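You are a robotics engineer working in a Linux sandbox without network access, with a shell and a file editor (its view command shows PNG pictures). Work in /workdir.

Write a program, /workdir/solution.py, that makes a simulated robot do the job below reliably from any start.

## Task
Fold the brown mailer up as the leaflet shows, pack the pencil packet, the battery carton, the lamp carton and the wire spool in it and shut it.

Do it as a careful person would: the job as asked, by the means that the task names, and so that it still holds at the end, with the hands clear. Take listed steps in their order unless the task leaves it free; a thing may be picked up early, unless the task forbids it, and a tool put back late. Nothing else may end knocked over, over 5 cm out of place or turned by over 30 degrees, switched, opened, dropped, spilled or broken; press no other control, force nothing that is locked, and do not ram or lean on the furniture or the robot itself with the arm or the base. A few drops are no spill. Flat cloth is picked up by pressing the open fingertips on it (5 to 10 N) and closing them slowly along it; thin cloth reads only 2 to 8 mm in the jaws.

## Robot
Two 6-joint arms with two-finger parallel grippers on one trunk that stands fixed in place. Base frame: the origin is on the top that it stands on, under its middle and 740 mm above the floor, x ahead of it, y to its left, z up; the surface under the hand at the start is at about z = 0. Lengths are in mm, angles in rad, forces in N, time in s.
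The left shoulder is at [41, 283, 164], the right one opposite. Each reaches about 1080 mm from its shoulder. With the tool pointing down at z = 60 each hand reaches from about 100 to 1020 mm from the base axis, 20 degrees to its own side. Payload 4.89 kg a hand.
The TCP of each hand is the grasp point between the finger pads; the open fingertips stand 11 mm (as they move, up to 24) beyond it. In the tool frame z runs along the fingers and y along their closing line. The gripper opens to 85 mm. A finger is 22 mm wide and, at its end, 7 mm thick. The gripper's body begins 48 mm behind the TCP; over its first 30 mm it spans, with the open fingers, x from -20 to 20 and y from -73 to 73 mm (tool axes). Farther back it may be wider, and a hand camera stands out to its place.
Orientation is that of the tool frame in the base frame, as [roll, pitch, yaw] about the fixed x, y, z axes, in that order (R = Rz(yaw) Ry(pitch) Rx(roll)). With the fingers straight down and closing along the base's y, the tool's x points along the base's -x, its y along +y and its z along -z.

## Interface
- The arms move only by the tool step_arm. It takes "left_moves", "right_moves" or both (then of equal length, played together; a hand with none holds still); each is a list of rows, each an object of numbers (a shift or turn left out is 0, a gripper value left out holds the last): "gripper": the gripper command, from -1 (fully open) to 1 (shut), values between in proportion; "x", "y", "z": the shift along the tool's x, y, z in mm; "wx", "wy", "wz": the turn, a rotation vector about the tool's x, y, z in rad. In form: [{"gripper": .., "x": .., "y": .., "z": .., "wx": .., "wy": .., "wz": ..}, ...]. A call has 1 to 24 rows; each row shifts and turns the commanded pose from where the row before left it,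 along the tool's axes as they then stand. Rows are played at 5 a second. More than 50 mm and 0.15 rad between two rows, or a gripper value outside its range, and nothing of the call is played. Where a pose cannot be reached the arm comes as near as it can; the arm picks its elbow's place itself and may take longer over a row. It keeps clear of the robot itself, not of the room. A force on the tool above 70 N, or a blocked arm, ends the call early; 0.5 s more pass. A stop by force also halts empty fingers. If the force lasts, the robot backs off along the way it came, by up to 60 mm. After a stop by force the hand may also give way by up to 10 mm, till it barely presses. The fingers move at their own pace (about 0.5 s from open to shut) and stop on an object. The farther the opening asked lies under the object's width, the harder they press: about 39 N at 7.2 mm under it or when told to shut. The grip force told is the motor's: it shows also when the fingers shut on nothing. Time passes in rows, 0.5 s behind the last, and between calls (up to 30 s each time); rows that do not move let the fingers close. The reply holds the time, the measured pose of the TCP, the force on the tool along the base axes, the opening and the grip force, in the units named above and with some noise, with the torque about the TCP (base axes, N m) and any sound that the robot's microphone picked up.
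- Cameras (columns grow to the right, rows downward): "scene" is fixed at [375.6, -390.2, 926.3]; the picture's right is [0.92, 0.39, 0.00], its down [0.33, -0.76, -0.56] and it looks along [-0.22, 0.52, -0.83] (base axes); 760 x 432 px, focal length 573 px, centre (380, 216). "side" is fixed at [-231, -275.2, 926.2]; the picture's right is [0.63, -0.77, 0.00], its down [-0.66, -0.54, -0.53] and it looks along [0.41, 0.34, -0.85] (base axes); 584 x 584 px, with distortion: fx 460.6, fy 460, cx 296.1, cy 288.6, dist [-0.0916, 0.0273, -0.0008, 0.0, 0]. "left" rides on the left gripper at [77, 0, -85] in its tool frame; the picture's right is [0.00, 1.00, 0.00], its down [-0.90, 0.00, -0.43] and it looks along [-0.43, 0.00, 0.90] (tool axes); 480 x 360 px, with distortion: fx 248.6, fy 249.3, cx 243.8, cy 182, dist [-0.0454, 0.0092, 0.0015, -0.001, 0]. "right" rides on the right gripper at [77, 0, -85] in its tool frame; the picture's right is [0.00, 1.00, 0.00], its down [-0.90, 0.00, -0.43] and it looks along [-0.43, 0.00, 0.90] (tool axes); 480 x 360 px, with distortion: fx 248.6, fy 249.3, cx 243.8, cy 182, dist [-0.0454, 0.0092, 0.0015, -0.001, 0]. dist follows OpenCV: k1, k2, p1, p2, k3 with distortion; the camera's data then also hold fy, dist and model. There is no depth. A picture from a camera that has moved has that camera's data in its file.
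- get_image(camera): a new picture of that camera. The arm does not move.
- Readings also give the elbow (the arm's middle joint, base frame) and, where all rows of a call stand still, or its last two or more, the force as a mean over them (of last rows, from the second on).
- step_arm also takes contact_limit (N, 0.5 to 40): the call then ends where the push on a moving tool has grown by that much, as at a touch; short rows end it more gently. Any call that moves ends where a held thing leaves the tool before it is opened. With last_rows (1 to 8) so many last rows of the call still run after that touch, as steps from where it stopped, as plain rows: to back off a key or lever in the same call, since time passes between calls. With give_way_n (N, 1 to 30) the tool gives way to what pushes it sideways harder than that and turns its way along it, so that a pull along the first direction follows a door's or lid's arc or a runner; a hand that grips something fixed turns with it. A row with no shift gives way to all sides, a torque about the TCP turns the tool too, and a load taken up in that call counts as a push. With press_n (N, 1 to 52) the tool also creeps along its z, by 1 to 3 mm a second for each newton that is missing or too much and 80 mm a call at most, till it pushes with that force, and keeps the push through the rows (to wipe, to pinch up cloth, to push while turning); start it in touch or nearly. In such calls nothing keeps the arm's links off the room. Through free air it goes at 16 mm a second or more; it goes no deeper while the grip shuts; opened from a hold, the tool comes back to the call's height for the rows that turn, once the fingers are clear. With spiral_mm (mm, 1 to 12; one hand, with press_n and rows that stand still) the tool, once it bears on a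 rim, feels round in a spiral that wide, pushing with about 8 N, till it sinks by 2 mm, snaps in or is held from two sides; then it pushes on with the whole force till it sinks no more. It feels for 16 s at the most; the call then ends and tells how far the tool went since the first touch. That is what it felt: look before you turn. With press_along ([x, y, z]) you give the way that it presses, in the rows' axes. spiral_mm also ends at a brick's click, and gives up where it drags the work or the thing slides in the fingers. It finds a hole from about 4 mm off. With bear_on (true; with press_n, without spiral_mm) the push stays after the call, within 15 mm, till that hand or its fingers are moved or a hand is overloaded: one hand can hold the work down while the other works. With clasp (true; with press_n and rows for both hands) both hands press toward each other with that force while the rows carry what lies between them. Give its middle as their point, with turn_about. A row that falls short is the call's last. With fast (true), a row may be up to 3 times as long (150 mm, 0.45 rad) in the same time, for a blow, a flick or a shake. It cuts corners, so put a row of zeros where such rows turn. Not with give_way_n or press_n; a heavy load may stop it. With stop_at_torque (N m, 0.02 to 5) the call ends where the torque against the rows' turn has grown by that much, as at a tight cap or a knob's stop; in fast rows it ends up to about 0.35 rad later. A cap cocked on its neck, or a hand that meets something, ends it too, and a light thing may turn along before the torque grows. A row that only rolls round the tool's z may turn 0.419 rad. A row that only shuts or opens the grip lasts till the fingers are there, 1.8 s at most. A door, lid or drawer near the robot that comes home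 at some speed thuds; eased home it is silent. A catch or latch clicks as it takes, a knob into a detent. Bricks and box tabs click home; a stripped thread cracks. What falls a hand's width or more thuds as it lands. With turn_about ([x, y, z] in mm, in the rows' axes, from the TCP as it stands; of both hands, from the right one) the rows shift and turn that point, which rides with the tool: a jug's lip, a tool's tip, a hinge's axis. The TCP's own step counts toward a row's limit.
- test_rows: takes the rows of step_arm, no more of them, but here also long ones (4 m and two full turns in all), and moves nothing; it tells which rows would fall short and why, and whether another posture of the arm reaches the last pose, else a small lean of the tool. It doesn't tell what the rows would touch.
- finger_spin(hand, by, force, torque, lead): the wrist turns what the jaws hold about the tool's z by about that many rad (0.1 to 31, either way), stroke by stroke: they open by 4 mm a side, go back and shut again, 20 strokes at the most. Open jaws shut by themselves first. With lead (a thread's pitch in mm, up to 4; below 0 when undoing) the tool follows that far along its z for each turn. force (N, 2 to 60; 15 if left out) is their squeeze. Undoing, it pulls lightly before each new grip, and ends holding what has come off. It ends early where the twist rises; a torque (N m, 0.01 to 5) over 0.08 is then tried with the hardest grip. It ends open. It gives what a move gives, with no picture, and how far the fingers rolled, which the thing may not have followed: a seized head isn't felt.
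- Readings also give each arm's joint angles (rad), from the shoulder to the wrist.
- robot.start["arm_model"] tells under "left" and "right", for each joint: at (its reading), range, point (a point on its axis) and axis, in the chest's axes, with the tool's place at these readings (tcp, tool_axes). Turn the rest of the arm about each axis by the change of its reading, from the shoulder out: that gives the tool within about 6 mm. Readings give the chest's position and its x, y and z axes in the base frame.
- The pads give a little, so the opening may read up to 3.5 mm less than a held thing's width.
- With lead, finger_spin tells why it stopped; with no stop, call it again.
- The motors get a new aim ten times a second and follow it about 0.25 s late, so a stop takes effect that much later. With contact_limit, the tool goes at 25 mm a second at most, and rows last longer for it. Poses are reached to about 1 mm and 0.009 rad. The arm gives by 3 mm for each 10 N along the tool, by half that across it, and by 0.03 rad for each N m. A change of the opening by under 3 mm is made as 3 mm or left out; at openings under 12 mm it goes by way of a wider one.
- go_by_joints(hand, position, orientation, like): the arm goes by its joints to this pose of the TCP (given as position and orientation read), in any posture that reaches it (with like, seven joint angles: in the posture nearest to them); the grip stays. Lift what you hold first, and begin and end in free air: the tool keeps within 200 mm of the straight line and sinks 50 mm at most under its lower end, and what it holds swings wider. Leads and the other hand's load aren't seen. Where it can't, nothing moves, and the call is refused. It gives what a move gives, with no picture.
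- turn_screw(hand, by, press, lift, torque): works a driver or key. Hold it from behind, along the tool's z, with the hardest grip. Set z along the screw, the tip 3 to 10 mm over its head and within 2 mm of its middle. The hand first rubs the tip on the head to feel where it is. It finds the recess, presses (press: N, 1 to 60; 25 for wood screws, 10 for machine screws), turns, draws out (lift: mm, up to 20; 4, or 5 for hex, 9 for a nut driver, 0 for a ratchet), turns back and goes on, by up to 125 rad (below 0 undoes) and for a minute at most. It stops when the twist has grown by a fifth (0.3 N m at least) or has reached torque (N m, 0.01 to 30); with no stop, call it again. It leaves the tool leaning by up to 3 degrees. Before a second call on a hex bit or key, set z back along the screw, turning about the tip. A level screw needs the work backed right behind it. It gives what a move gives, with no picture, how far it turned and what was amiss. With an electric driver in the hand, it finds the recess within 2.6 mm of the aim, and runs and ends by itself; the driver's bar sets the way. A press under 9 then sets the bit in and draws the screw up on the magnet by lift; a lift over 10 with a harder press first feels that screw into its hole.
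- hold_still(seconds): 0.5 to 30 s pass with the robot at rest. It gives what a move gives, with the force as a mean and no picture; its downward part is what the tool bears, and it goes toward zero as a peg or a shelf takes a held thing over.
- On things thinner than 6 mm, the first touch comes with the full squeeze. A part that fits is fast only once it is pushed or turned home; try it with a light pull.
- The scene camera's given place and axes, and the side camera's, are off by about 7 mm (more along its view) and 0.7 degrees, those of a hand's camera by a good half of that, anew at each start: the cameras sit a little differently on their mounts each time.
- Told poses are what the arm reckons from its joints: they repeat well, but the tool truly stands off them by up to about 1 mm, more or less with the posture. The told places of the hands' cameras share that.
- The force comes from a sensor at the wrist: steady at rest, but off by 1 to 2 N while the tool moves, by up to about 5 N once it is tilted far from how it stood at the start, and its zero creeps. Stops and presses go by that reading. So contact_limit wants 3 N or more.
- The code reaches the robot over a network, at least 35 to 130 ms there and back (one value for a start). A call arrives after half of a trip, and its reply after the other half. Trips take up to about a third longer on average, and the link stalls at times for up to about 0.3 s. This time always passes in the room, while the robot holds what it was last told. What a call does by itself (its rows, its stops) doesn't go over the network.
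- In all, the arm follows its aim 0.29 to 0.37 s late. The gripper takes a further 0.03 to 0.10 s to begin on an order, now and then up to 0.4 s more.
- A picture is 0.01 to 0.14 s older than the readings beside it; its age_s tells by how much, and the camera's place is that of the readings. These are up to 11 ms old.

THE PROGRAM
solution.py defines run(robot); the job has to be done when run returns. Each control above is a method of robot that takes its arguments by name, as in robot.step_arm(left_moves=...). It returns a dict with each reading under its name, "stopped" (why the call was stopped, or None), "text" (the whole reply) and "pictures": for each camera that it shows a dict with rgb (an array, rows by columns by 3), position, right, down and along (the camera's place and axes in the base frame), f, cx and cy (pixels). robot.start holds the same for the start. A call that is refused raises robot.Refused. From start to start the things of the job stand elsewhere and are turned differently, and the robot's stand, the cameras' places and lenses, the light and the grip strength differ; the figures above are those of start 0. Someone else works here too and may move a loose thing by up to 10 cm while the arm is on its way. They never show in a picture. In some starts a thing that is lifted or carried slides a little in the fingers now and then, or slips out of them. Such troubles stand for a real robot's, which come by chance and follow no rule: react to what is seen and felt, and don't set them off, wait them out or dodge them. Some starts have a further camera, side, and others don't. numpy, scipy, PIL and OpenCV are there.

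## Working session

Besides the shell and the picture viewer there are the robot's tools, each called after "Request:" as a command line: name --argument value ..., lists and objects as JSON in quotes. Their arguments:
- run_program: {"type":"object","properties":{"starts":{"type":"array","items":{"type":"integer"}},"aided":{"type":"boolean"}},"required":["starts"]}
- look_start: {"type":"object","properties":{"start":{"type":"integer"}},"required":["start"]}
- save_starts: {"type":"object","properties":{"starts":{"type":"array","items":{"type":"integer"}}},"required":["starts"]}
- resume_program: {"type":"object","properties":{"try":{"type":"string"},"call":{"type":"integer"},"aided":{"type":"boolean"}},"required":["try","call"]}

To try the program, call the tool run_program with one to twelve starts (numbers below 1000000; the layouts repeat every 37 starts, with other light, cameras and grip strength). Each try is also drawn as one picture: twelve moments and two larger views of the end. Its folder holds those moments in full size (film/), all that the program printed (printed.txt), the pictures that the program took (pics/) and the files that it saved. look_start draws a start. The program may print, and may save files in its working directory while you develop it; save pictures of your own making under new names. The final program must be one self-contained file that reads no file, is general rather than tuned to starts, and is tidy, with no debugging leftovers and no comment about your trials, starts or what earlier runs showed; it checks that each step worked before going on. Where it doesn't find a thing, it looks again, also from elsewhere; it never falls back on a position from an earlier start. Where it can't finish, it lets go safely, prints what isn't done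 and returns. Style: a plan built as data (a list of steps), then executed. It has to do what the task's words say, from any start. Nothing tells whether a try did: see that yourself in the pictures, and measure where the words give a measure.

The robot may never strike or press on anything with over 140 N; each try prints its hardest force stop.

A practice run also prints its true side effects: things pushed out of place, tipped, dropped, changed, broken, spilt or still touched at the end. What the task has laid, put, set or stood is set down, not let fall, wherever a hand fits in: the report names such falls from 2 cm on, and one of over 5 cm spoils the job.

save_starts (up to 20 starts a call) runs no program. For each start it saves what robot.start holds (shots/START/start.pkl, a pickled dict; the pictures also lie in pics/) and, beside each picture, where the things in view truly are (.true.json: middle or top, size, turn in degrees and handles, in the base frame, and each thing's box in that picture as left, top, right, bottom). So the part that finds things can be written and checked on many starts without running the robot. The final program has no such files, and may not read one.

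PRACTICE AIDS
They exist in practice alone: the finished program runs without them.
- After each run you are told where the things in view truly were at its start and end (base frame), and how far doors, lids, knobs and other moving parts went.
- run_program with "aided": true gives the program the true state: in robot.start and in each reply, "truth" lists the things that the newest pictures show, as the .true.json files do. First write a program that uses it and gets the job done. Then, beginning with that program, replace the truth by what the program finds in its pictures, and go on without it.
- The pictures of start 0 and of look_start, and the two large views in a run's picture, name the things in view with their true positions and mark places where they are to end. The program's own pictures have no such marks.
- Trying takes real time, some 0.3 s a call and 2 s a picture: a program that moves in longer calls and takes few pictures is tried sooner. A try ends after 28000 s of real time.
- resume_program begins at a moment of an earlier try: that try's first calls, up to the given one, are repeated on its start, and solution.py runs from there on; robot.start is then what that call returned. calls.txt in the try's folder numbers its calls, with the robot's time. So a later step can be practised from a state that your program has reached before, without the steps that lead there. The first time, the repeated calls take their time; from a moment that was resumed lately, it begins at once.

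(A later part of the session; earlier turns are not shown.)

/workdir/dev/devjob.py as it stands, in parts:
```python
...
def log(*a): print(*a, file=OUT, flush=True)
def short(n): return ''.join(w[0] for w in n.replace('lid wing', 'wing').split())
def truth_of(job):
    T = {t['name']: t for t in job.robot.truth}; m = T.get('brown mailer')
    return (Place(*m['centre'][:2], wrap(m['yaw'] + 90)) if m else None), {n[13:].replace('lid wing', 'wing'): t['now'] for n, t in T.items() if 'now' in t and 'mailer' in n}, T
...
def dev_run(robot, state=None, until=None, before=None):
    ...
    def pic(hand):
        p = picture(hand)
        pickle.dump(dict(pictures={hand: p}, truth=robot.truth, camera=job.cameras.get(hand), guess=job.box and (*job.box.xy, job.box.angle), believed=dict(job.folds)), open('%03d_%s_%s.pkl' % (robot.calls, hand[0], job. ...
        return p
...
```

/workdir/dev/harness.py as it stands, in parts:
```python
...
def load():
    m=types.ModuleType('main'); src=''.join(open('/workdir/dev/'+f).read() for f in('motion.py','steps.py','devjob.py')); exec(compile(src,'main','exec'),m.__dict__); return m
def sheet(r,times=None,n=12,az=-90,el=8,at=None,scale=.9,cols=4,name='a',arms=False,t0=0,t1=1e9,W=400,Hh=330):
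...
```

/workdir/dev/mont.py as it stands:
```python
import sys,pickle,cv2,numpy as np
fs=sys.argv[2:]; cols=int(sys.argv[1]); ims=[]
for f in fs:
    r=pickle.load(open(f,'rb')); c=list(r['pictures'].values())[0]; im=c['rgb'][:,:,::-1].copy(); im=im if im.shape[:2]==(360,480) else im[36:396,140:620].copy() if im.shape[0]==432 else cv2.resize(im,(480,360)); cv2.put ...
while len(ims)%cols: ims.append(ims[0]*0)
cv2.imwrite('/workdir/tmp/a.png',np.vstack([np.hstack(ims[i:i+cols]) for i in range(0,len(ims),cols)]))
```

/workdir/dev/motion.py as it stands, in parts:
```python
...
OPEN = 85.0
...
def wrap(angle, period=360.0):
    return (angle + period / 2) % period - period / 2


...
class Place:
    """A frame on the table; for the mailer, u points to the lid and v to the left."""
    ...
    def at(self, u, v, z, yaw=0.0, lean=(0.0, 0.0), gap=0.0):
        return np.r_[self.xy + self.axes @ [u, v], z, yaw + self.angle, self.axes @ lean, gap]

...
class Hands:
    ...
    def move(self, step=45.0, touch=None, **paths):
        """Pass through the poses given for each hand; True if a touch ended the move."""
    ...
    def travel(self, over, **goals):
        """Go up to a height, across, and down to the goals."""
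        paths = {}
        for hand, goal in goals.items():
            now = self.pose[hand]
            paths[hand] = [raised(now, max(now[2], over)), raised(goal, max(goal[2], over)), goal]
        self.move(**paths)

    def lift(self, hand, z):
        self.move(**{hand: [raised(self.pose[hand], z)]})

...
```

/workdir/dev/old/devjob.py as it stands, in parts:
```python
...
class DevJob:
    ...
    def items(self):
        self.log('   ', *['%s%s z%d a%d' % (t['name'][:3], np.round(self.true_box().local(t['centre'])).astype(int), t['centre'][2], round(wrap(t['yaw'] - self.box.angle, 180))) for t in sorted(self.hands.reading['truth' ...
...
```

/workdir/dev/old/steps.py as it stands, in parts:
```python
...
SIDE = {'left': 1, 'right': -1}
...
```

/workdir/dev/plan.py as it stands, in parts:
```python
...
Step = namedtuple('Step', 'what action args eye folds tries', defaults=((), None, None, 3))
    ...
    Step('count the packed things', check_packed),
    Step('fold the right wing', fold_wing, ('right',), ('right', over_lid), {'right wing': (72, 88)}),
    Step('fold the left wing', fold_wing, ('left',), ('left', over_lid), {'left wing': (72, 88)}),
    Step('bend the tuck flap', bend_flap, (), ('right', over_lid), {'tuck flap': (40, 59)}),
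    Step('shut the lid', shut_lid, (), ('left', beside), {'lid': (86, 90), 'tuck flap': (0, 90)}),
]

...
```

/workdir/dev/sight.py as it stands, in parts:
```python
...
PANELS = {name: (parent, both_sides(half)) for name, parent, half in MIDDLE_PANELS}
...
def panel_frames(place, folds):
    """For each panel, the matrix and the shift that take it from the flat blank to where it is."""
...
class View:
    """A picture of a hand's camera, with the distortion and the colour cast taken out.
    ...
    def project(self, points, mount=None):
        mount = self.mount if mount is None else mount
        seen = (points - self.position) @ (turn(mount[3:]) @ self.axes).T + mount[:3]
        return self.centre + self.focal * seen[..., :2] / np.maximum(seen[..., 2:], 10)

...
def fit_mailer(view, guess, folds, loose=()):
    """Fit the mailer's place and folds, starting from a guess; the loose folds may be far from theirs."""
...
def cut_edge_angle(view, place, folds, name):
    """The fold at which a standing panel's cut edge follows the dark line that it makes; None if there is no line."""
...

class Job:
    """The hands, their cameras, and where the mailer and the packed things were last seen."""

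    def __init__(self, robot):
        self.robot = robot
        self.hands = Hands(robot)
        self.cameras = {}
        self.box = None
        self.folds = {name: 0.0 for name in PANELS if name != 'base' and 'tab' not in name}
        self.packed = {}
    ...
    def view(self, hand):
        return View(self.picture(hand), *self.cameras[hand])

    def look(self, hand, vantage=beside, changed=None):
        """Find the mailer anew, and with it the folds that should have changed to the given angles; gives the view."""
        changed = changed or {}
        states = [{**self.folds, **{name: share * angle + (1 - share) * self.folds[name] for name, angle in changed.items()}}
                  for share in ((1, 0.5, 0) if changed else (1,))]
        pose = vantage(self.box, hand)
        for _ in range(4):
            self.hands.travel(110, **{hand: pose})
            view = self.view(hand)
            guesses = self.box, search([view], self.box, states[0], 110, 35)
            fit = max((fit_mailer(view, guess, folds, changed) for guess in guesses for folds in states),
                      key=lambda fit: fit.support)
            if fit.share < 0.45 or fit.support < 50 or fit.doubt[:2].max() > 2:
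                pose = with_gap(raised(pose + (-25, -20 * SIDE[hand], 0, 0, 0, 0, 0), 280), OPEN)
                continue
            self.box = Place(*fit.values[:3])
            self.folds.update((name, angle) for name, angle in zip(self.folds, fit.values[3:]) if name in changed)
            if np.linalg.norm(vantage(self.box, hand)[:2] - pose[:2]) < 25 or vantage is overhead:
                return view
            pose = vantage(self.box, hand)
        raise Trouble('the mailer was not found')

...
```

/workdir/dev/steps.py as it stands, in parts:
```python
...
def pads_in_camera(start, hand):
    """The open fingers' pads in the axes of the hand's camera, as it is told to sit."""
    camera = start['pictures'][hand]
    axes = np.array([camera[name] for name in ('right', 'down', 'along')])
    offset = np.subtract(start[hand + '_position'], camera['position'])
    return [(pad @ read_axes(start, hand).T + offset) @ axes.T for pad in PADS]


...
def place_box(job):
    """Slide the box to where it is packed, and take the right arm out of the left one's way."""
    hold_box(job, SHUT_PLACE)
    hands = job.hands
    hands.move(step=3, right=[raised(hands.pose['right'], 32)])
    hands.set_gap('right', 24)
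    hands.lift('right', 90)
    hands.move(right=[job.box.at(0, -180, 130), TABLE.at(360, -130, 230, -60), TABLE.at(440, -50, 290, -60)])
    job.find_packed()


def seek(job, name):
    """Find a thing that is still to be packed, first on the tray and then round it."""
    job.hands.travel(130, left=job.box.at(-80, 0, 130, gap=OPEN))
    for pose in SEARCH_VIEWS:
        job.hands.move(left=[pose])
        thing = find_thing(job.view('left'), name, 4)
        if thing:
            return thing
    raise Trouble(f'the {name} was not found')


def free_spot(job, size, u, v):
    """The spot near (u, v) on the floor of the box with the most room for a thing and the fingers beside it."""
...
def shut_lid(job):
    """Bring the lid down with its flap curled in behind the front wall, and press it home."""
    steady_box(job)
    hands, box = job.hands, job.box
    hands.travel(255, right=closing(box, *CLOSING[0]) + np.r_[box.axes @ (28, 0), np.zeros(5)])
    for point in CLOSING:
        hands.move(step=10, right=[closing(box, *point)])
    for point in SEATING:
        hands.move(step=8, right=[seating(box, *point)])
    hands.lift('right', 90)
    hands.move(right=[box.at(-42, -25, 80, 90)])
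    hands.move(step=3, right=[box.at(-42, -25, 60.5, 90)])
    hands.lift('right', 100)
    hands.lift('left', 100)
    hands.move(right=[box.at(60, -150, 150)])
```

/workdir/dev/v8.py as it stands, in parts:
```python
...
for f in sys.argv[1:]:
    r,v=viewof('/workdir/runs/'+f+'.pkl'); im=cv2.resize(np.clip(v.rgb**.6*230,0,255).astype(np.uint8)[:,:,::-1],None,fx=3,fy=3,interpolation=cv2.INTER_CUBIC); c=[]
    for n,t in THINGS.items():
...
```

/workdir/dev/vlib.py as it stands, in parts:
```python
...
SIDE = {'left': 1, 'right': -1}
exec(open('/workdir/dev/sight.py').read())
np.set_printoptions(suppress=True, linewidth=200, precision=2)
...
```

```bash
cd /workdir/dev; ./T 200 . 170
```

```text
== 087_start15
S00 ok bring the hands out call 3 t4 F1
S01 ok find the blank call 25 t41 F1
 look 29 r overhead (50 186|10) moved [-0.9 -1.2 0.1] err [0.1 -2.2 -0.3] n116/0.76 x2
 look 37 r overhead (65 190|11) moved [-2.3 -3.6 1.2] err [0.3 -1.8 -0.1] n122/0.71 x2
 look 44 l overhead (66 193|11) moved [2.1 2.3 0.1] err [2.3 -0.5 0 ] n107/0.62 x2
 look 65 l overhead (63 185|14) moved [-5.4 -6.8 2.9] err [1.8 -0.1 -0 ] n110/0.63 x6 tf=45
S02 ok lift the tuck flap call 65 t108 F22 tf=45/47
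 look 88 l overhead (181 195|-13) moved [-4.4 -0.5 0.5] err [0.4 0.7 0.5] n132/0.69 x6 bw=33 l=36 tf=5
S03 ok lift the lid and the back wall call 88 t149 F31 bw=33/33 l=36/37 tf=5/6
 look 100 l overhead (180 195|-13) moved [-0.3 0.3 0.2] err [0.1 1 -0.3] n150/0.75 x12 bw=70 l=-8 tf=-1
S04 ok fold the back wall call 100 t178 F32 bw=70/70 l=-8/-7 tf=-1/1
 look 109 r beside (260 189|-14) moved [-1.6 -5.1 -0.2] err [-0.4 -1.7 -0.2] n152/0.80 x2
S05 ok push the box out call 109 t193 F1
 look 142 r beside (258 191|-14) moved [-0.9 0.5 0.4] err [-0.8 -1.7 0.2] n137/0.77 x6 fw=77
S06 ok fold the front wall call 142 t249 F39 fw=77/76
 look 145 r beside (258 191|-14) moved [-0.1 0.1 0 ] err [-0.9 -1.6 0.2] n137/0.77 x2
 look 153 r beside (258 191|-14) moved [-0.1 -0.2 0 ] err [-1 -1.8 0.2] n128/0.78 x2
 look 161 r beside (258 191|-14) moved [-0.1 0.4 0.1] err [-1.1 -1.4 0.3] n121/0.75 x6 rfe=84
S07 ok fold the right front ear call 161 t283 F34 rfe=79/82
 look 169 r beside (258 191|-14) moved [0.3 -0.3 -0.1] err [-0.9 -1.7 0.2] n153/0.90 x6 rbe=82
S08 ok fold the right back ear call 169 t304 F30 rbe=81/81
 look 172 l beside (259 193|-14) moved [0.9 2.7 0.1] err [1 1.3 0.3] n137/0.77 x2
 look 179 l beside (259 193|-14) moved [0.1 0.3 -0 ] err [1.1 1.6 0.3] n130/0.72 x2
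 look 187 l beside (260 193|-14) moved [0.1 -0.2 0 ] err [1.2 1.4 0.3] n125/0.77 x6 lfe=85
S09 ok fold the left front ear call 187 t338 F31 lfe=81/83
 look 195 l beside (259 193|-14) moved [-0.1 -0.3 0.1] err [1.1 1.1 0.4] n151/0.84 x6 lbe=83
S10 ok fold the left back ear call 195 t359 F28 lbe=81/82
 look 198 r beside (257 190|-14) moved [-1.5 -3 -0.3] err [-0.4 -2 0.1] n148/0.90 x2
 look 206 r beside (257 190|-14) moved [0 0.1 0 ] err [-0.4 -1.9 0.1] n153/0.87 x2
 look 280 r beside (256 188|-14) moved [-0.3 -4.1 0.3] err [0.5 -1.3 0.5] n117/0.91 x6 row=90 rwt=90 riw=90
S11 ok fold the right side call 280 t500 F32 row=90/- rwt=90/93 riw=90/- click, click
 look 283 l beside (258 189|-13) moved [1 1.9 0.2] err [1.5 0.5 0.7] n124/0.84 x2
 look 292 l beside (245 64|-18) moved [-0.4 1.9 0.2] err [0.9 1.3 0.2] n150/0.90 x2
 look 298 l beside (245 64|-18) moved [-0.6 0.3 0.2] err [0.6 0.6 0.4] n151/0.93 x6 lfe=83
S12 ok square the left front ear call 298 t533 F18 lfe=89/-
 look 304 l beside (247 64|-18) moved [1.8 0.2 -0.2] err [1.4 0.6 0.2] n149/0.92 x6 lbe=90
S13 ok square the left back ear call 304 t546 F15 lbe=89/-
 look 353 l beside (245 64|-18) moved [-1.7 -0.5 -0 ] err [0.9 -0.3 0.2] n117/0.92 x6 low=90 lwt=90 liw=90
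S14 ok fold the left side call 353 t621 F20 low=90/- lwt=90/- liw=90/- click, click
 look 360 l beside (269 106|-6) moved [-0.7 0.8 0.1] err [1.4 0 0.1] n119/0.96 x2
 look 367 l over_floor (270 106|-6) moved [0.9 0.1 0.1] err [2.2 1.1 0.3] n208/0.87 x2
S15 ok slide the box to the tray call 367 t644 F14
 thing 371 penc [210 -141.3 4 92.6] 1.00 32 err [0 -0.3 -0.5] off None
 thing 374 penc [209.7 -142 4 92.6] 0.86 32 err [-0.3 -1 -0.5] off None
 thing 381 penc [281.4 135.8 80.5 -5.2] 0.80 32 err [3.4 -0.2 -2 ] off [2 -0.1]
 look 388 l over_floor (271 106|-6) moved [0.2 0 0 ] err [2.4 1.2 0.3] n206/0.84 x2
S16 ok pack the pencil packet call 388 t673 F1 pen[3 31 1]
 thing 392 batt [147.1 -128.2 4.1 83 ] 0.70 30 err [-0.9 -0.2 -0.4] off None
 thing 395 batt [148.1 -128.2 4.2 84.7] 0.96 30 err [0.1 -0.2 -0.3] off None
 thing 402 batt [294.6 69.9 80.1 -6 ] 0.78 30 err [3.6 -1.1 -2.4] off [3.5 -0.4]
 look 409 l over_floor (271 106|-6) moved [0.3 -0.3 -0 ] err [2.7 0.8 0.3] n209/0.88 x2
S17 ok pack the battery carton call 409 t704 F1 pen[3 31 0] bat[22 -34 0]
 look 417 l over_floor (271 105|-6) moved [0.4 -0.2 0 ] err [2.1 0.5 0.3] n206/0.86 x2
S18 ok make room between them call 417 t716 F7 pen[2 58 2] bat[24 -55 4]
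 thing 421 lamp [85.3 -150.1 4.1 96.5] 1.02 36 err [0.3 -0.1 0.1] off None
 thing 424 lamp [84.7 -149.7 4.2 95.9] 0.99 36 err [-0.3 0.3 0.2] off None
 thing 431 lamp [298.8 110.8 80.5 -5.9] 0.98 36 err [3.8 -1.2 -3.5] off [4 0.2]
 look 438 l over_floor (271 105|-6) moved [-0 0 0] err [2.1 0.6 0.3] n206/0.85 x2
S19 ok pack the lamp carton call 438 t746 F2 pen[1 58 1] bat[24 -56 4] lam[21 8 0]
 thing 442 wire [20.8 -131.3 4.1 95 ] 1.00 40 err [0.8 -0.3 -0.4] off None
 thing 445 wire [21 -131.5 4.1 110 ] 1.00 40 err [1 -0.5 -0.4] off None
 thing 452 wire [242.2 81.6 80.4 2.3] 0.93 40 err [0.2 -0.4 -2.1] off [-0.4 0.6]
 look 459 l over_floor (271 105|-6) moved [0.2 -0.3 -0 ] err [2.4 0.2 0.3] n205/0.84 x2
S20 ok pack the wire spool call 459 t777 F2 pen[2 58 0] bat[24 -56 4] lam[21 9 0] wir[-25 -26 -9]
 look 462 l over_floor (271 105|-6) moved [0 -0.1 0 ] err [2.4 0.1 0.3] n210/0.86 x2
S21 ok count the packed things call 462 t780 F1 pen[2 58 1] bat[24 -56 4] lam[21 9 0] wir[-25 -26 -48]
 look 465 l beside (270 105|-6) moved [-1.1 -0.2 -0.1] err [1.2 -0 0.2] n117/0.94 x2
 look 480 r over_lid (271 102|-5) moved [1.4 -2.6 0.6] err [0.5 -1.9 -0.2] n217/0.85 x6 rw=90
S22 ok fold the right wing call 480 t810 F8 rw=85/90
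 look 486 l beside (272 104|-5) moved [0.9 1.7 0.2] err [1.4 -0.2 -0 ] n116/0.94 x2
 look 501 l over_lid (276 104|-6) moved [3.1 1.1 -0.5] err [1.5 0.6 0.5] n236/0.96 x6 lw=68
S23 ok fold the left wing call 501 t847 F9 lw=79/89
 look 508 l beside (275 104|-5) moved [-0.3 -0.3 0.2] err [1.2 0.3 0.6] n147/0.98 x2
 look 517 r over_lid (276 102|-5) moved [0.5 -2.4 0.3] err [0.6 -1.2 -0 ] n247/0.84 x6 tf=44
FAULT ['the tuck flap stands at 15 degrees']
 look 523 l beside (275 103|-4) moved [-0.5 1.2 0.7] err [1.1 0 0.7] n138/0.95 x2
 look 542 l beside (214 119|-3) moved [-62.2 10.9 1.2] err [4 -0.2 0.9] n91/0.62 x4
TROUBLE 542 the mailer has moved [('bend_flap', 1278), ('steady_box', 1260), ('confirm', 644)] 
 921 at trouble (210 119|-4) tf=34 l=-28 lfe=90 lbe=90 L[0 0 0] R[0 0 0] w0/3
FAULT ['the mailer has moved']
 look 548 r over_lid (223 113|2) moved [9 -4.6 5 ] err [0.6 -2.6 -0.1] n204/0.87 x6 tf=17
FAULT ['the tuck flap stands at -1 degrees']
 look 551 l beside (223 116|2) moved [0.9 2.5 0.3] err [1.5 -0 0.2] n140/0.98 x2
TROUBLE 557 the right fingers shut to 28 mm [('bend_flap', 1268), ('hold_lid', 1226), ('grip', 245)] 
 948 at trouble (221 116|1) tf=85 l=-26 rbe=90 L[0 0 0] R[11 0 27] w0/28
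FAULT ['the right fingers shut to 28 mm']
 look 563 r over_lid (223 114|1) moved [-0.6 -1.5 -1.3] err [0.9 -1.5 -0.2] n242/0.93 x6 tf=39
FAULT ['the tuck flap stands at 19 degrees']
S24 FAILED bend the tuck flap call 563 t958 F29 tf=19/61
```

```bash
cd /workdir/dev; R=../runs/087_start15; python3 mont.py 3 $R/480_*.pkl $R/501_*.pkl $R/517_*.pkl $R/542_*.pkl $R/548_*.pkl $R/563_*.pkl
```

```text
(no output)
```

View /workdir/tmp/a.png

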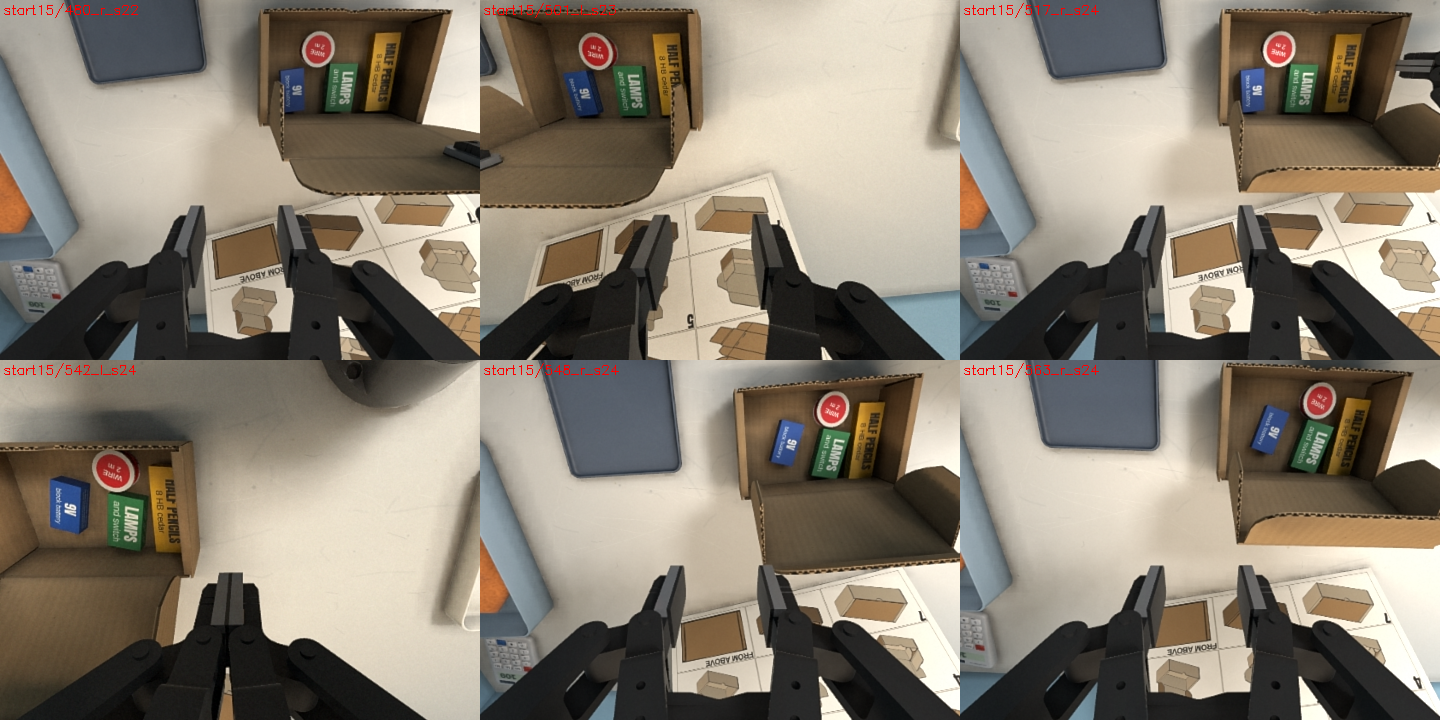

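```bash
cd /workdir/dev; cat > wl.py <<'E'
import pickle, glob, sys, numpy as np, cv2
np.set_printoptions(suppress=True, linewidth=200, precision=1)
exec(''.join(open('/workdir/dev/%s.py' % n).read() for n in ('motion', 'sight', 'steps', 'plan')))
def load(pat):
    f = sorted(glob.glob('/workdir/runs/' + pat + '*.pkl'))[0] if not pat.endswith('.pkl') else pat
    d = pickle.load(open(f, 'rb')); p = list(d['pictures'].values())[0]
    T = {t['name']: t for t in d['truth'] or []}; m = T.get('brown mailer')
    d['T'] = T; d['true'] = m and Place(*m['centre'][:2], wrap(m['yaw'] + 90)); d['F'] = {n[13:].replace('lid wing', 'wing'): t['now'] for n, t in T.items() if 'now' in t and 'mailer' in n}
    d['view'] = View(p, *d['camera']) if d['camera'] else None; d['box'] = d['guess'] and Place(*d['guess']); d['name'] = f.split('runs/')[1]
    return d
def draw(view, place, folds, scale=2, names=None):
    im = np.clip(view.rgb[:, :, ::-1] * 200, 0, 255).astype(np.uint8); im = cv2.resize(im, None, fx=scale, fy=scale)
    for name, (m, s) in panel_frames(place, folds).items():
        if names and not any(n in name for n in names): continue
        pts = view.project(np.array(PANELS[name][1]) @ m[:, :2].T + s)
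        cv2.polylines(im, [((pts + .5) * scale * 16).astype(np.int32)], True, (0, 255, 0), 1, cv2.LINE_AA, 4)
    return im
def show(ims, cols=2):
    while len(ims) % cols: ims.append(ims[0] * 0)
    cv2.imwrite('/workdir/tmp/a.png', np.vstack([np.hstack(ims[i:i + cols]) for i in range(0, len(ims), cols)]))
E
cat > w1.py <<'E'
from wl import *
ims=[]
for n,name,usual in (('480','right wing',88),('501','left wing',88),('517','tuck flap',59),('548','tuck flap',59),('563','tuck flap',59)):
    d=load('087*/'+n); v=d['view']; best=None
    for lid in (0,-15):
      for sh in (1,.5,0):
        folds={**d['believed'],'lid':lid,name:usual*sh}
        f=fit_mailer(v,d['box'],folds,('lid',name))
        if best is None or f.support>best.support: best=f
    folds=dict(zip(folds,best.values[3:])); box=Place(*best.values[:3])
    e=cut_edge_angle(v,box,folds,name)
    print(n,best.support,'%.2f'%best.share,{k:(round(folds[k]),d['F'].get(k)) for k in ('lid','tuck flap','left wing','right wing','back wall')},e)
    folds[name]=e
    ims.append(draw(v,box,folds,1.5,('lid','wing','flap')))
show(ims[:4])
E
python3 w1.py
```

```text
480 217 0.85 {'lid': (0, -0.5), 'tuck flap': (-2, 0.6), 'left wing': (-1, -0.4), 'right wing': (90, 89.5), 'back wall': (90, 90.0)} 85.0
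501 236 0.96 {'lid': (-1, -0.7), 'tuck flap': (-1, 1.1), 'left wing': (68, 89.2), 'right wing': (90, 89.5), 'back wall': (90, 90.0)} 79.0
517 253 0.85 {'lid': (-16, -15.7), 'tuck flap': (44, 59.3), 'left wing': (83, 89.2), 'right wing': (85, None), 'back wall': (90, 89.5)} 59.0
548 225 0.95 {'lid': (-17, -17.1), 'tuck flap': (45, 45.5), 'left wing': (79, 88.8), 'right wing': (85, 89.1), 'back wall': (90, None)} 43.0
563 243 0.95 {'lid': (-14, -16.9), 'tuck flap': (31, 61.3), 'left wing': (80, 88.8), 'right wing': (85, 89.1), 'back wall': (90, None)} 59.0
```

View /workdir/tmp/a.png

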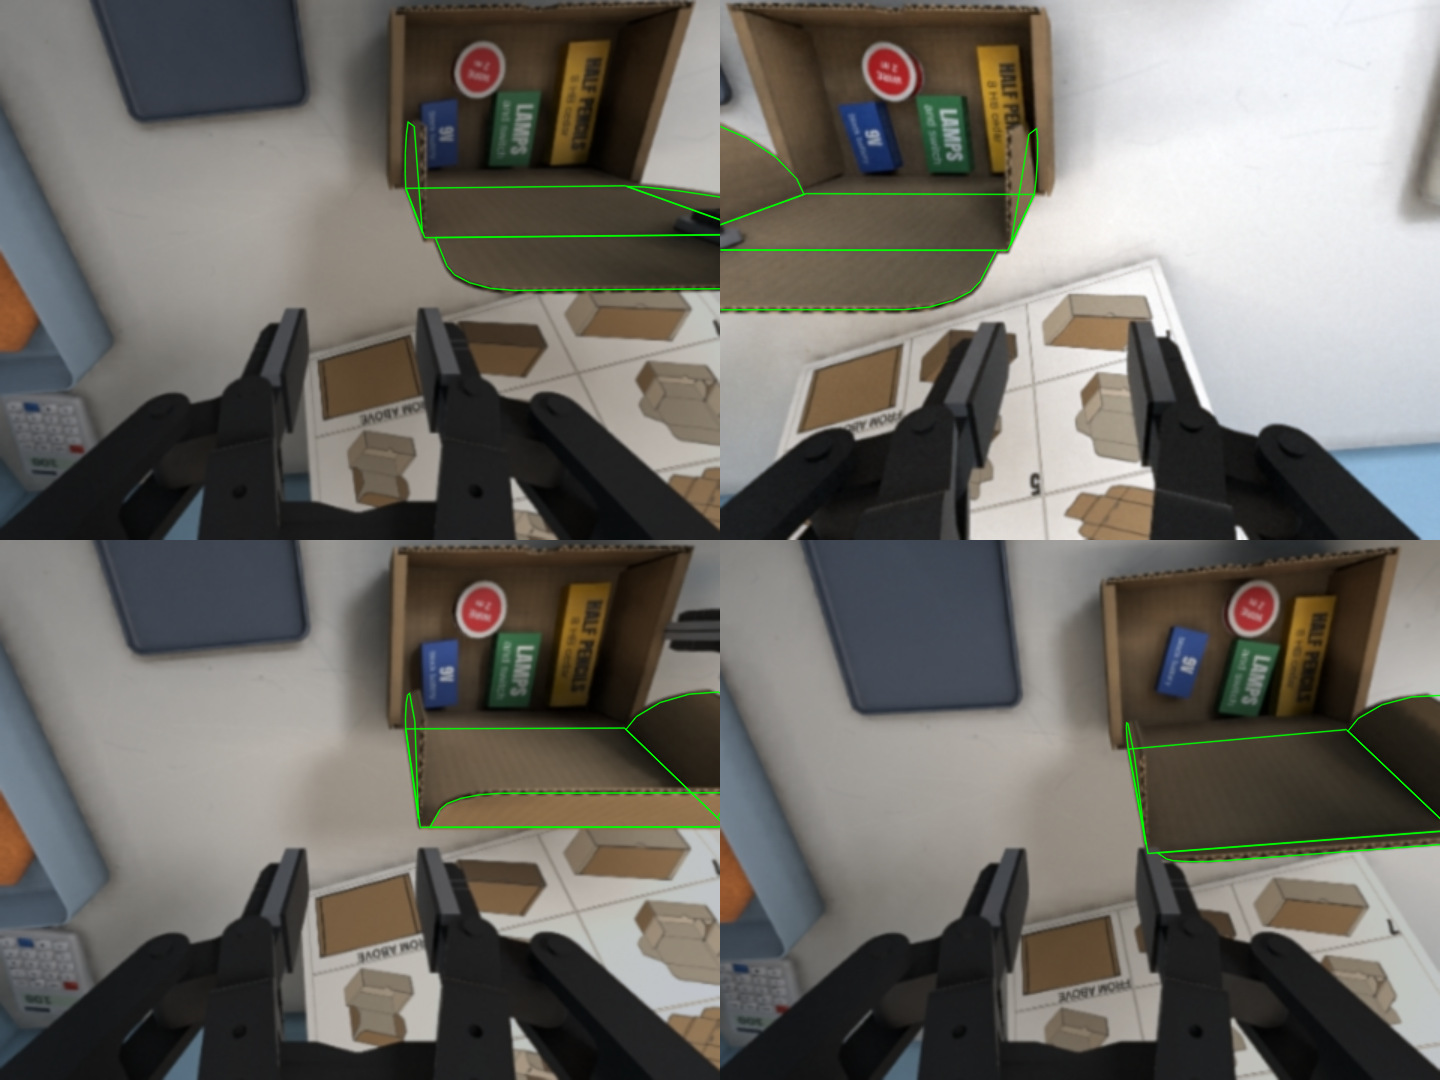

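```bash
cd /workdir/dev; python3 - <<'E'
s=open('plan.py').read()
s=s.replace("{'tuck flap': (40, 59)})","{'lid': (-40, -16), 'tuck flap': (40, 59)})").replace("wing': (72, 88)}","wing': (65, 88)}")
open('plan.py','w').write(s)
E
./mk dev 087_start15 s23
```

```text
S23 ok fold the left wing call 501 t847 F9 lw=79/89
```

Request:
resume_program --try "087_start15" --call 501 --aided true

```text
start 15: the program ran to its end; ended at 1035 s after 110 calls; force stops 0; side effects: none; picture: runs/088_start15/film.png
truly, at the start (base frame, mm): brown mailer middle [50.0, 188.0, 2.0], turned -80.0 degrees; pencil packet middle [210.0, -141.0, 13.0], turned -88.0 degrees; brown mailer inside top [54.0, 189.0, 3.0], turned -80.0 degrees; battery carton middle [148.0, -128.0, 14.0], turned -96.0 degrees; lamp carton middle [85.0, -149.0, 13.0], turned -85.0 degrees; wire spool middle [20.0, -131.0, 14.0], turned -91.0 degrees; mailer leaflet middle [572.0, 107.0, 133.0], turned -77.0 degrees; calculator middle [620.0, -475.0, 10.0], turned -102.0 degrees; orange t-shirt middle [359.0, -441.0, 39.0], its own corners (two of the hem, then the upper outer ends) [[419.0, -417.0, 5.0], [368.0, -464.0, 5.0], [251.0, -430.0, 5.0], [334.0, -402.0, 5.0]], the middle of its top edge [343.0, -419.0, 80.0], 17% lying open; wind scoop middle [589.0, -136.0, 713.0], turned -1.0 degrees
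truly, at the end (base frame, mm): brown mailer middle [277.0, 103.0, 2.0], turned -96.0 degrees; pencil packet middle [286.0, 163.0, 12.0], turned -4.0 degrees; battery carton middle [295.0, 46.0, 13.0], turned 0.0 degrees; wire spool middle [249.0, 80.0, 13.0], turned -109.0 degrees; brown mailer left wall top middle [286.0, 197.0, 64.0], turned to 94.3 degrees (shut 90.0, open 0.0); brown mailer right wall top middle [267.0, 8.0, 64.0], turned to 91.4 degrees (shut 90.0, open 0.0); brown mailer left lid wing middle [286.0, 189.0, 39.0], turned to 89.1 degrees (shut 90.0, open 0.0); brown mailer left outer wall middle [286.0, 201.0, 33.0], turned to 89.6 degrees (shut 90.0, open 0.0); brown mailer left inner wall middle [286.0, 194.0, 33.0], turned to 85.0 degrees (shut 90.0, open 0.0); brown mailer right back ear middle [299.0, 5.0, 31.0], turned to 89.5 degrees (shut 90.0, open 0.0); brown mailer right lid wing middle [269.0, 16.0, 39.0], turned to 89.4 degrees (shut 90.0, open 0.0); brown mailer right outer wall middle [267.0, 5.0, 33.0], turned to 89.6 degrees (shut 90.0, open 0.0); brown mailer left front ear middle [253.0, 201.0, 32.0], turned to 89.5 degrees (shut 90.0, open 0.0); brown mailer right inner wall middle [268.0, 12.0, 33.0], turned to 88.0 degrees (shut 90.0, open 0.0); brown mailer lid middle [277.0, 103.0, 62.0], turned to 91.4 degrees (shut 90.0, open 0.0); brown mailer right front ear middle [234.0, 11.0, 32.0], turned to 89.5 degrees (shut 90.0, open 0.0)
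truly, parts that move: brown mailer tuck flap turns from 90 (shut) to 0 (open) degrees: -0 at the start, -41.3 to 117 on the way, 88.1 at the end; brown mailer lid turns from 90 (shut) to 0 (open) degrees: -0 at the start, -59.1 to 91.5 on the way, 91.4 at the end; brown mailer left lid wing turns from 90 (shut) to 0 (open) degrees: 0 at the start, -0.5 to 172 on the way, 89.1 at the end; brown mailer right lid wing turns from 90 (shut) to 0 (open) degrees: 0 at the start, -1.3 to 172 on the way, 89.4 at the end; brown mailer back wall turns from 90 (shut) to 0 (open) degrees: -0 at the start, -0.1 to 147.4 on the way, 90.9 at the end; brown mailer right back ear turns from 90 (shut) to 0 (open) degrees: 0 at the start, -27.2 to 158.4 on the way, 89.5 at the end; brown mailer right outer wall turns from 90 (shut) to 0 (open) degrees: -0 at the start, -0.2 to 101.2 on the way, 89.6 at the end; brown mailer right wall top turns from 90 (shut) to 0 (open) degrees: 0 at the start, -0.1 to 99.2 on the way, 91.4 at the end
While trying to shut the lid: the lid stands at 80 degrees.
While trying to shut the lid: the lid stands at 80 degrees.
While trying to shut the lid: the lid stands at 77 degrees.
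```

```bash
cd /workdir/dev; ./T 30 . 170; python3 mont.py 2 $(ls ../runs/088*/*s25.pkl)
```

```text
== 088_start15
 look 508 l beside (276 104|-6) moved [0.2 -0.2 -0 ] err [0.7 0.3 0.5] n141/0.94 x2
 look 517 r over_lid (276 102|-5) moved [0.1 -2.4 0.2] err [0.7 -1.1 0.7] n251/0.84 x6 l=-16 tf=62
S24 ok bend the tuck flap call 517 t877 F18 l=-16/-15 tf=61/59
 look 545 l beside (276 103|-5) moved [0.6 1.4 0.1] err [0.4 0.2 -0.2] n244/0.98 x6 l=80 tf=94
FAULT ['the lid stands at 80 degrees']
 look 549 l beside (277 103|-5) moved [0.2 -0 0 ] err [0.6 0.1 -0.2] n242/0.98 x2
 look 577 l beside (277 103|-5) moved [0.4 -0 -0.1] err [1 0.1 -0.3] n245/0.99 x6 l=80 tf=94
FAULT ['the lid stands at 80 degrees']
 look 581 l beside (277 103|-5) moved [-0.2 0.1 -0.1] err [0.8 0.2 -0.4] n245/0.99 x2
 look 609 l beside (278 103|-5) moved [1 -0.1 -0.1] err [0.9 0.1 0.5] n245/0.99 x6 l=77 tf=96
FAULT ['the lid stands at 77 degrees']
S25 FAILED shut the lid call 609 t1029 F22 l=77/- tf=96/-
```

```bash
cd /workdir/dev; ls ../runs/088*/*.pkl; python3 mont.py 2 $(ls ../runs/088*/*s25.pkl | head -2); ls ../runs/088*/film | head -20
```

```text
../runs/088_start15/508_l_s24.pkl
../runs/088_start15/517_r_s24.pkl
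../runs/088_start15/545_l_s25.pkl
../runs/088_start15/549_l_s25.pkl
../runs/088_start15/577_l_s25.pkl
../runs/088_start15/581_l_s25.pkl
../runs/088_start15/609_l_s25.pkl
00_0s.png
01_35s.png
02_74s.png
03_115s.png
04_165s.png
05_236s.png
06_363s.png
07_500s.png
08_652s.png
09_766s.png
10_896s.png
11_1035s.png
```

View /workdir/tmp/a.png

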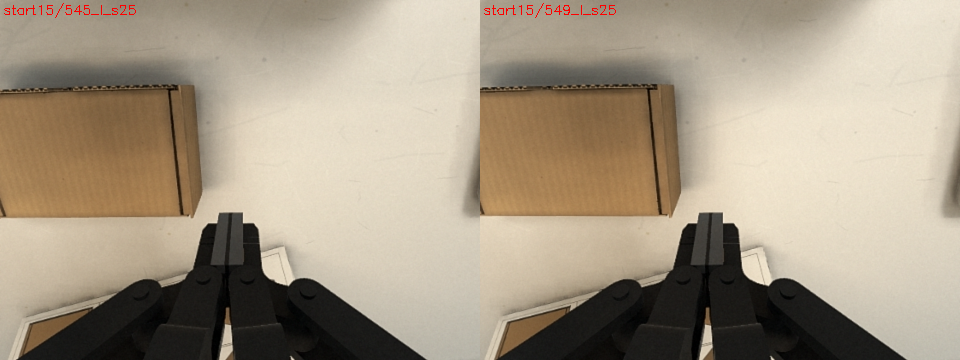

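```bash
cd /workdir/dev; python3 - <<'E'
s=open('sight.py').read()
s=s.replace('''class Job:
''','''def from_behind(box, hand):
    return box.at(35, SIDE[hand] * 30, 105, -SIDE[hand] * 170)


class Job:
''')
s=s.replace('''            fit = max((fit_mailer(view, guess, folds, changed) for guess in guesses for folds in states),
                      key=lambda fit: fit.support)
''','''            fits = [fit_mailer(view, guess, folds, changed) for guess in guesses for folds in states]
            fit = next(fit for fit in fits if fit.support >= 0.95 * max(rival.support for rival in fits))
''')
open('sight.py','w').write(s)
s=open('steps.py').read()
a=s.index("    hands.lift('right', 90)\n    hands.move(right=[box.at(-42, -25, 80, 90)])")
s=s[:a]+'''    hands.lift('right', 90)
    hands.lift('left', 100)
    hands.move(right=[box.at(60, -150, 150, 90)])


def press_lid(job):
    """Press the lid's front edge right down."""
    hands, box = job.hands, job.box
    hands.move(left=[box.at(40, 200, 200)])
    hands.travel(125, right=box.at(-42, 0, 85, 90))
    hands.move(step=3, right=[box.at(-42, 0, 60.5, 90)])
    hands.lift('right', 125)


def stand_clear(job):
    job.hands.move(right=[job.box.at(35, -30, 200, 90), job.box.at(60, -180, 200)])
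'''
s=s.replace('"""Bring the lid down with its flap curled in behind the front wall, and press it home."""','"""Bring the lid down with its flap curled in behind the front wall."""')
open('steps.py','w').write(s)
s=open('plan.py').read()
s=s.replace('''('left', beside), {'lid': (86, 90), 'tuck flap': (0, 90)}),
''','''('left', over_floor), {'lid': (70, 90), 'tuck flap': (0, 90)}),
    Step('press the lid home', press_lid, (), ('right', from_behind), {'lid': (86, 90)}),
    Step('take the hands away', stand_clear),
''')
open('plan.py','w').write(s)
E
./mk dev 088_start15 s24
```

```text
S24 ok bend the tuck flap call 517 t877 F18 l=-16/-15 tf=61/59
```

Request:
resume_program --try "088_start15" --call 517 --aided true

```text
start 15: the program ran to its end; ended at 932 s after 32 calls; force stops 0; side effects: none; picture: runs/089_start15/film.png
truly, at the start (base frame, mm): brown mailer middle [50.0, 188.0, 2.0], turned -80.0 degrees; pencil packet middle [210.0, -141.0, 13.0], turned -88.0 degrees; brown mailer inside top [54.0, 189.0, 3.0], turned -80.0 degrees; battery carton middle [148.0, -128.0, 14.0], turned -96.0 degrees; lamp carton middle [85.0, -149.0, 13.0], turned -85.0 degrees; wire spool middle [20.0, -131.0, 14.0], turned -91.0 degrees; mailer leaflet middle [572.0, 107.0, 133.0], turned -77.0 degrees; calculator middle [620.0, -475.0, 10.0], turned -102.0 degrees; orange t-shirt middle [359.0, -441.0, 39.0], its own corners (two of the hem, then the upper outer ends) [[419.0, -417.0, 5.0], [368.0, -464.0, 5.0], [251.0, -430.0, 5.0], [334.0, -402.0, 5.0]], the middle of its top edge [343.0, -419.0, 80.0], 17% lying open; wind scoop middle [589.0, -136.0, 713.0], turned -1.0 degrees
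truly, at the end (base frame, mm): brown mailer right wall top middle [265.0, 8.0, 64.0], turned to 91.7 degrees (shut 90.0, open 0.0); brown mailer left wall top middle [284.0, 197.0, 64.0], turned to 94.3 degrees (shut 90.0, open 0.0); brown mailer right lid wing middle [267.0, 16.0, 39.0], turned to 89.4 degrees (shut 90.0, open 0.0); brown mailer right outer wall middle [265.0, 5.0, 33.0], turned to 89.6 degrees (shut 90.0, open 0.0); brown mailer right inner wall middle [266.0, 12.0, 33.0], turned to 87.7 degrees (shut 90.0, open 0.0); brown mailer left outer wall middle [284.0, 201.0, 33.0], turned to 89.6 degrees (shut 90.0, open 0.0); brown mailer left lid wing middle [284.0, 190.0, 39.0], turned to 89.2 degrees (shut 90.0, open 0.0); brown mailer left inner wall middle [283.0, 194.0, 33.0], turned to 85.0 degrees (shut 90.0, open 0.0); brown mailer right front ear middle [233.0, 11.0, 32.0], turned to 89.5 degrees (shut 90.0, open 0.0); brown mailer left front ear middle [251.0, 201.0, 32.0], turned to 89.5 degrees (shut 90.0, open 0.0); brown mailer lid middle [275.0, 103.0, 62.0], turned to 91.2 degrees (shut 90.0, open 0.0); brown mailer back wall middle [333.0, 97.0, 33.0], turned to 91.1 degrees (shut 90.0, open 0.0); brown mailer tuck flap middle [219.0, 108.0, 32.0], turned to 88.4 degrees (shut 90.0, open 0.0); brown mailer front wall middle [216.0, 108.0, 33.0], turned to 89.3 degrees (shut 90.0, open 0.0); goods tray middle [115.0, -140.0, 6.0], turned -91.0 degrees; mailer leaflet middle [572.0, 107.0, 133.0], turned -77.0 degrees
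truly, parts that move: brown mailer tuck flap turns from 90 (shut) to 0 (open) degrees: 1.1 at the start, 1.1 to 117 on the way, 88.4 at the end; brown mailer right lid wing turns from 90 (shut) to 0 (open) degrees: 89.5 at the start, 89.4 to 89.5 on the way, 89.4 at the end; brown mailer lid turns from 90 (shut) to 0 (open) degrees: -0.7 at the start, -59.1 to 91.2 on the way, 91.2 at the end; brown mailer right wall top turns from 90 (shut) to 0 (open) degrees: 92.3 at the start, 91.7 to 92.3 on the way, 91.7 at the end; brown mailer left lid wing turns from 90 (shut) to 0 (open) degrees: 89.2 at the start, 89.2 to 89.2 on the way, 89.2 at the end; brown mailer right back ear turns from 90 (shut) to 0 (open) degrees: 89.5 at the start, 89.5 to 89.5 on the way, 89.5 at the end; brown mailer back wall turns from 90 (shut) to 0 (open) degrees: 90 at the start, 88.1 to 91.1 on the way, 91.1 at the end; brown mailer right inner wall turns from 90 (shut) to 0 (open) degrees: 87.1 at the start, 87.1 to 87.7 on the way, 87.7 at the end
```

```bash
cd /workdir/dev; ./T 30 . 170; python3 mont.py 2 $(ls ../runs/089*/*s2[56].pkl)
```

```text
== 089_start15
 look 540 l over_floor (277 103|-5) moved [0.9 1 -0 ] err [1.6 -0.1 0.6] n353/0.98 x6 l=79 tf=94
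S25 ok shut the lid call 540 t911 F15 l=79/89 tf=94/-
 look 547 r from_behind (274 102|-6) moved [-2.6 -1.4 -0.2] err [-0.9 -1.5 0.4] n284/0.96 x6 l=90
S26 ok press the lid home call 547 t924 F3 l=90/91
S27 ok take the hands away call 549 t932 F1
```

View /workdir/tmp/a.png

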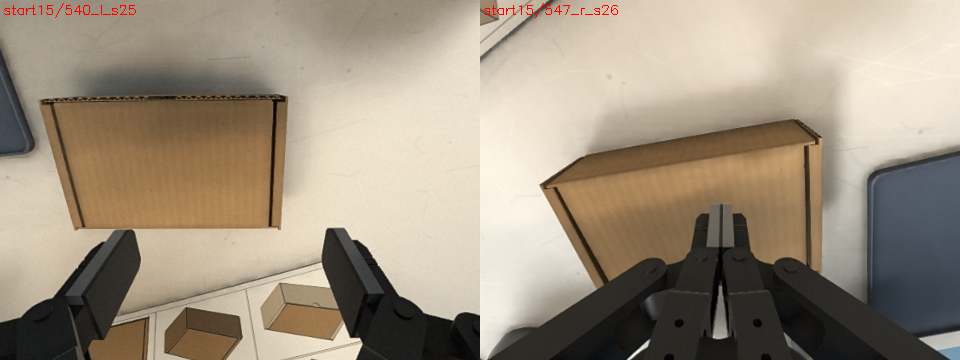

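```bash
cd /workdir/dev; python3 - <<'E'
s=open('sight.py').read()
s=s.replace("box.at(35, SIDE[hand] * 30, 105, -SIDE[hand] * 170)","box.at(20, 0, 115, -SIDE[hand] * 175, (10, 0), OPEN)")
open('sight.py','w').write(s)
s=open('steps.py').read()
s=s.replace("job.box.at(35, -30, 200, 90)","job.box.at(20, -30, 200, 90)")
open('steps.py','w').write(s)
E
./mk dev
```

```text
(no output)
```

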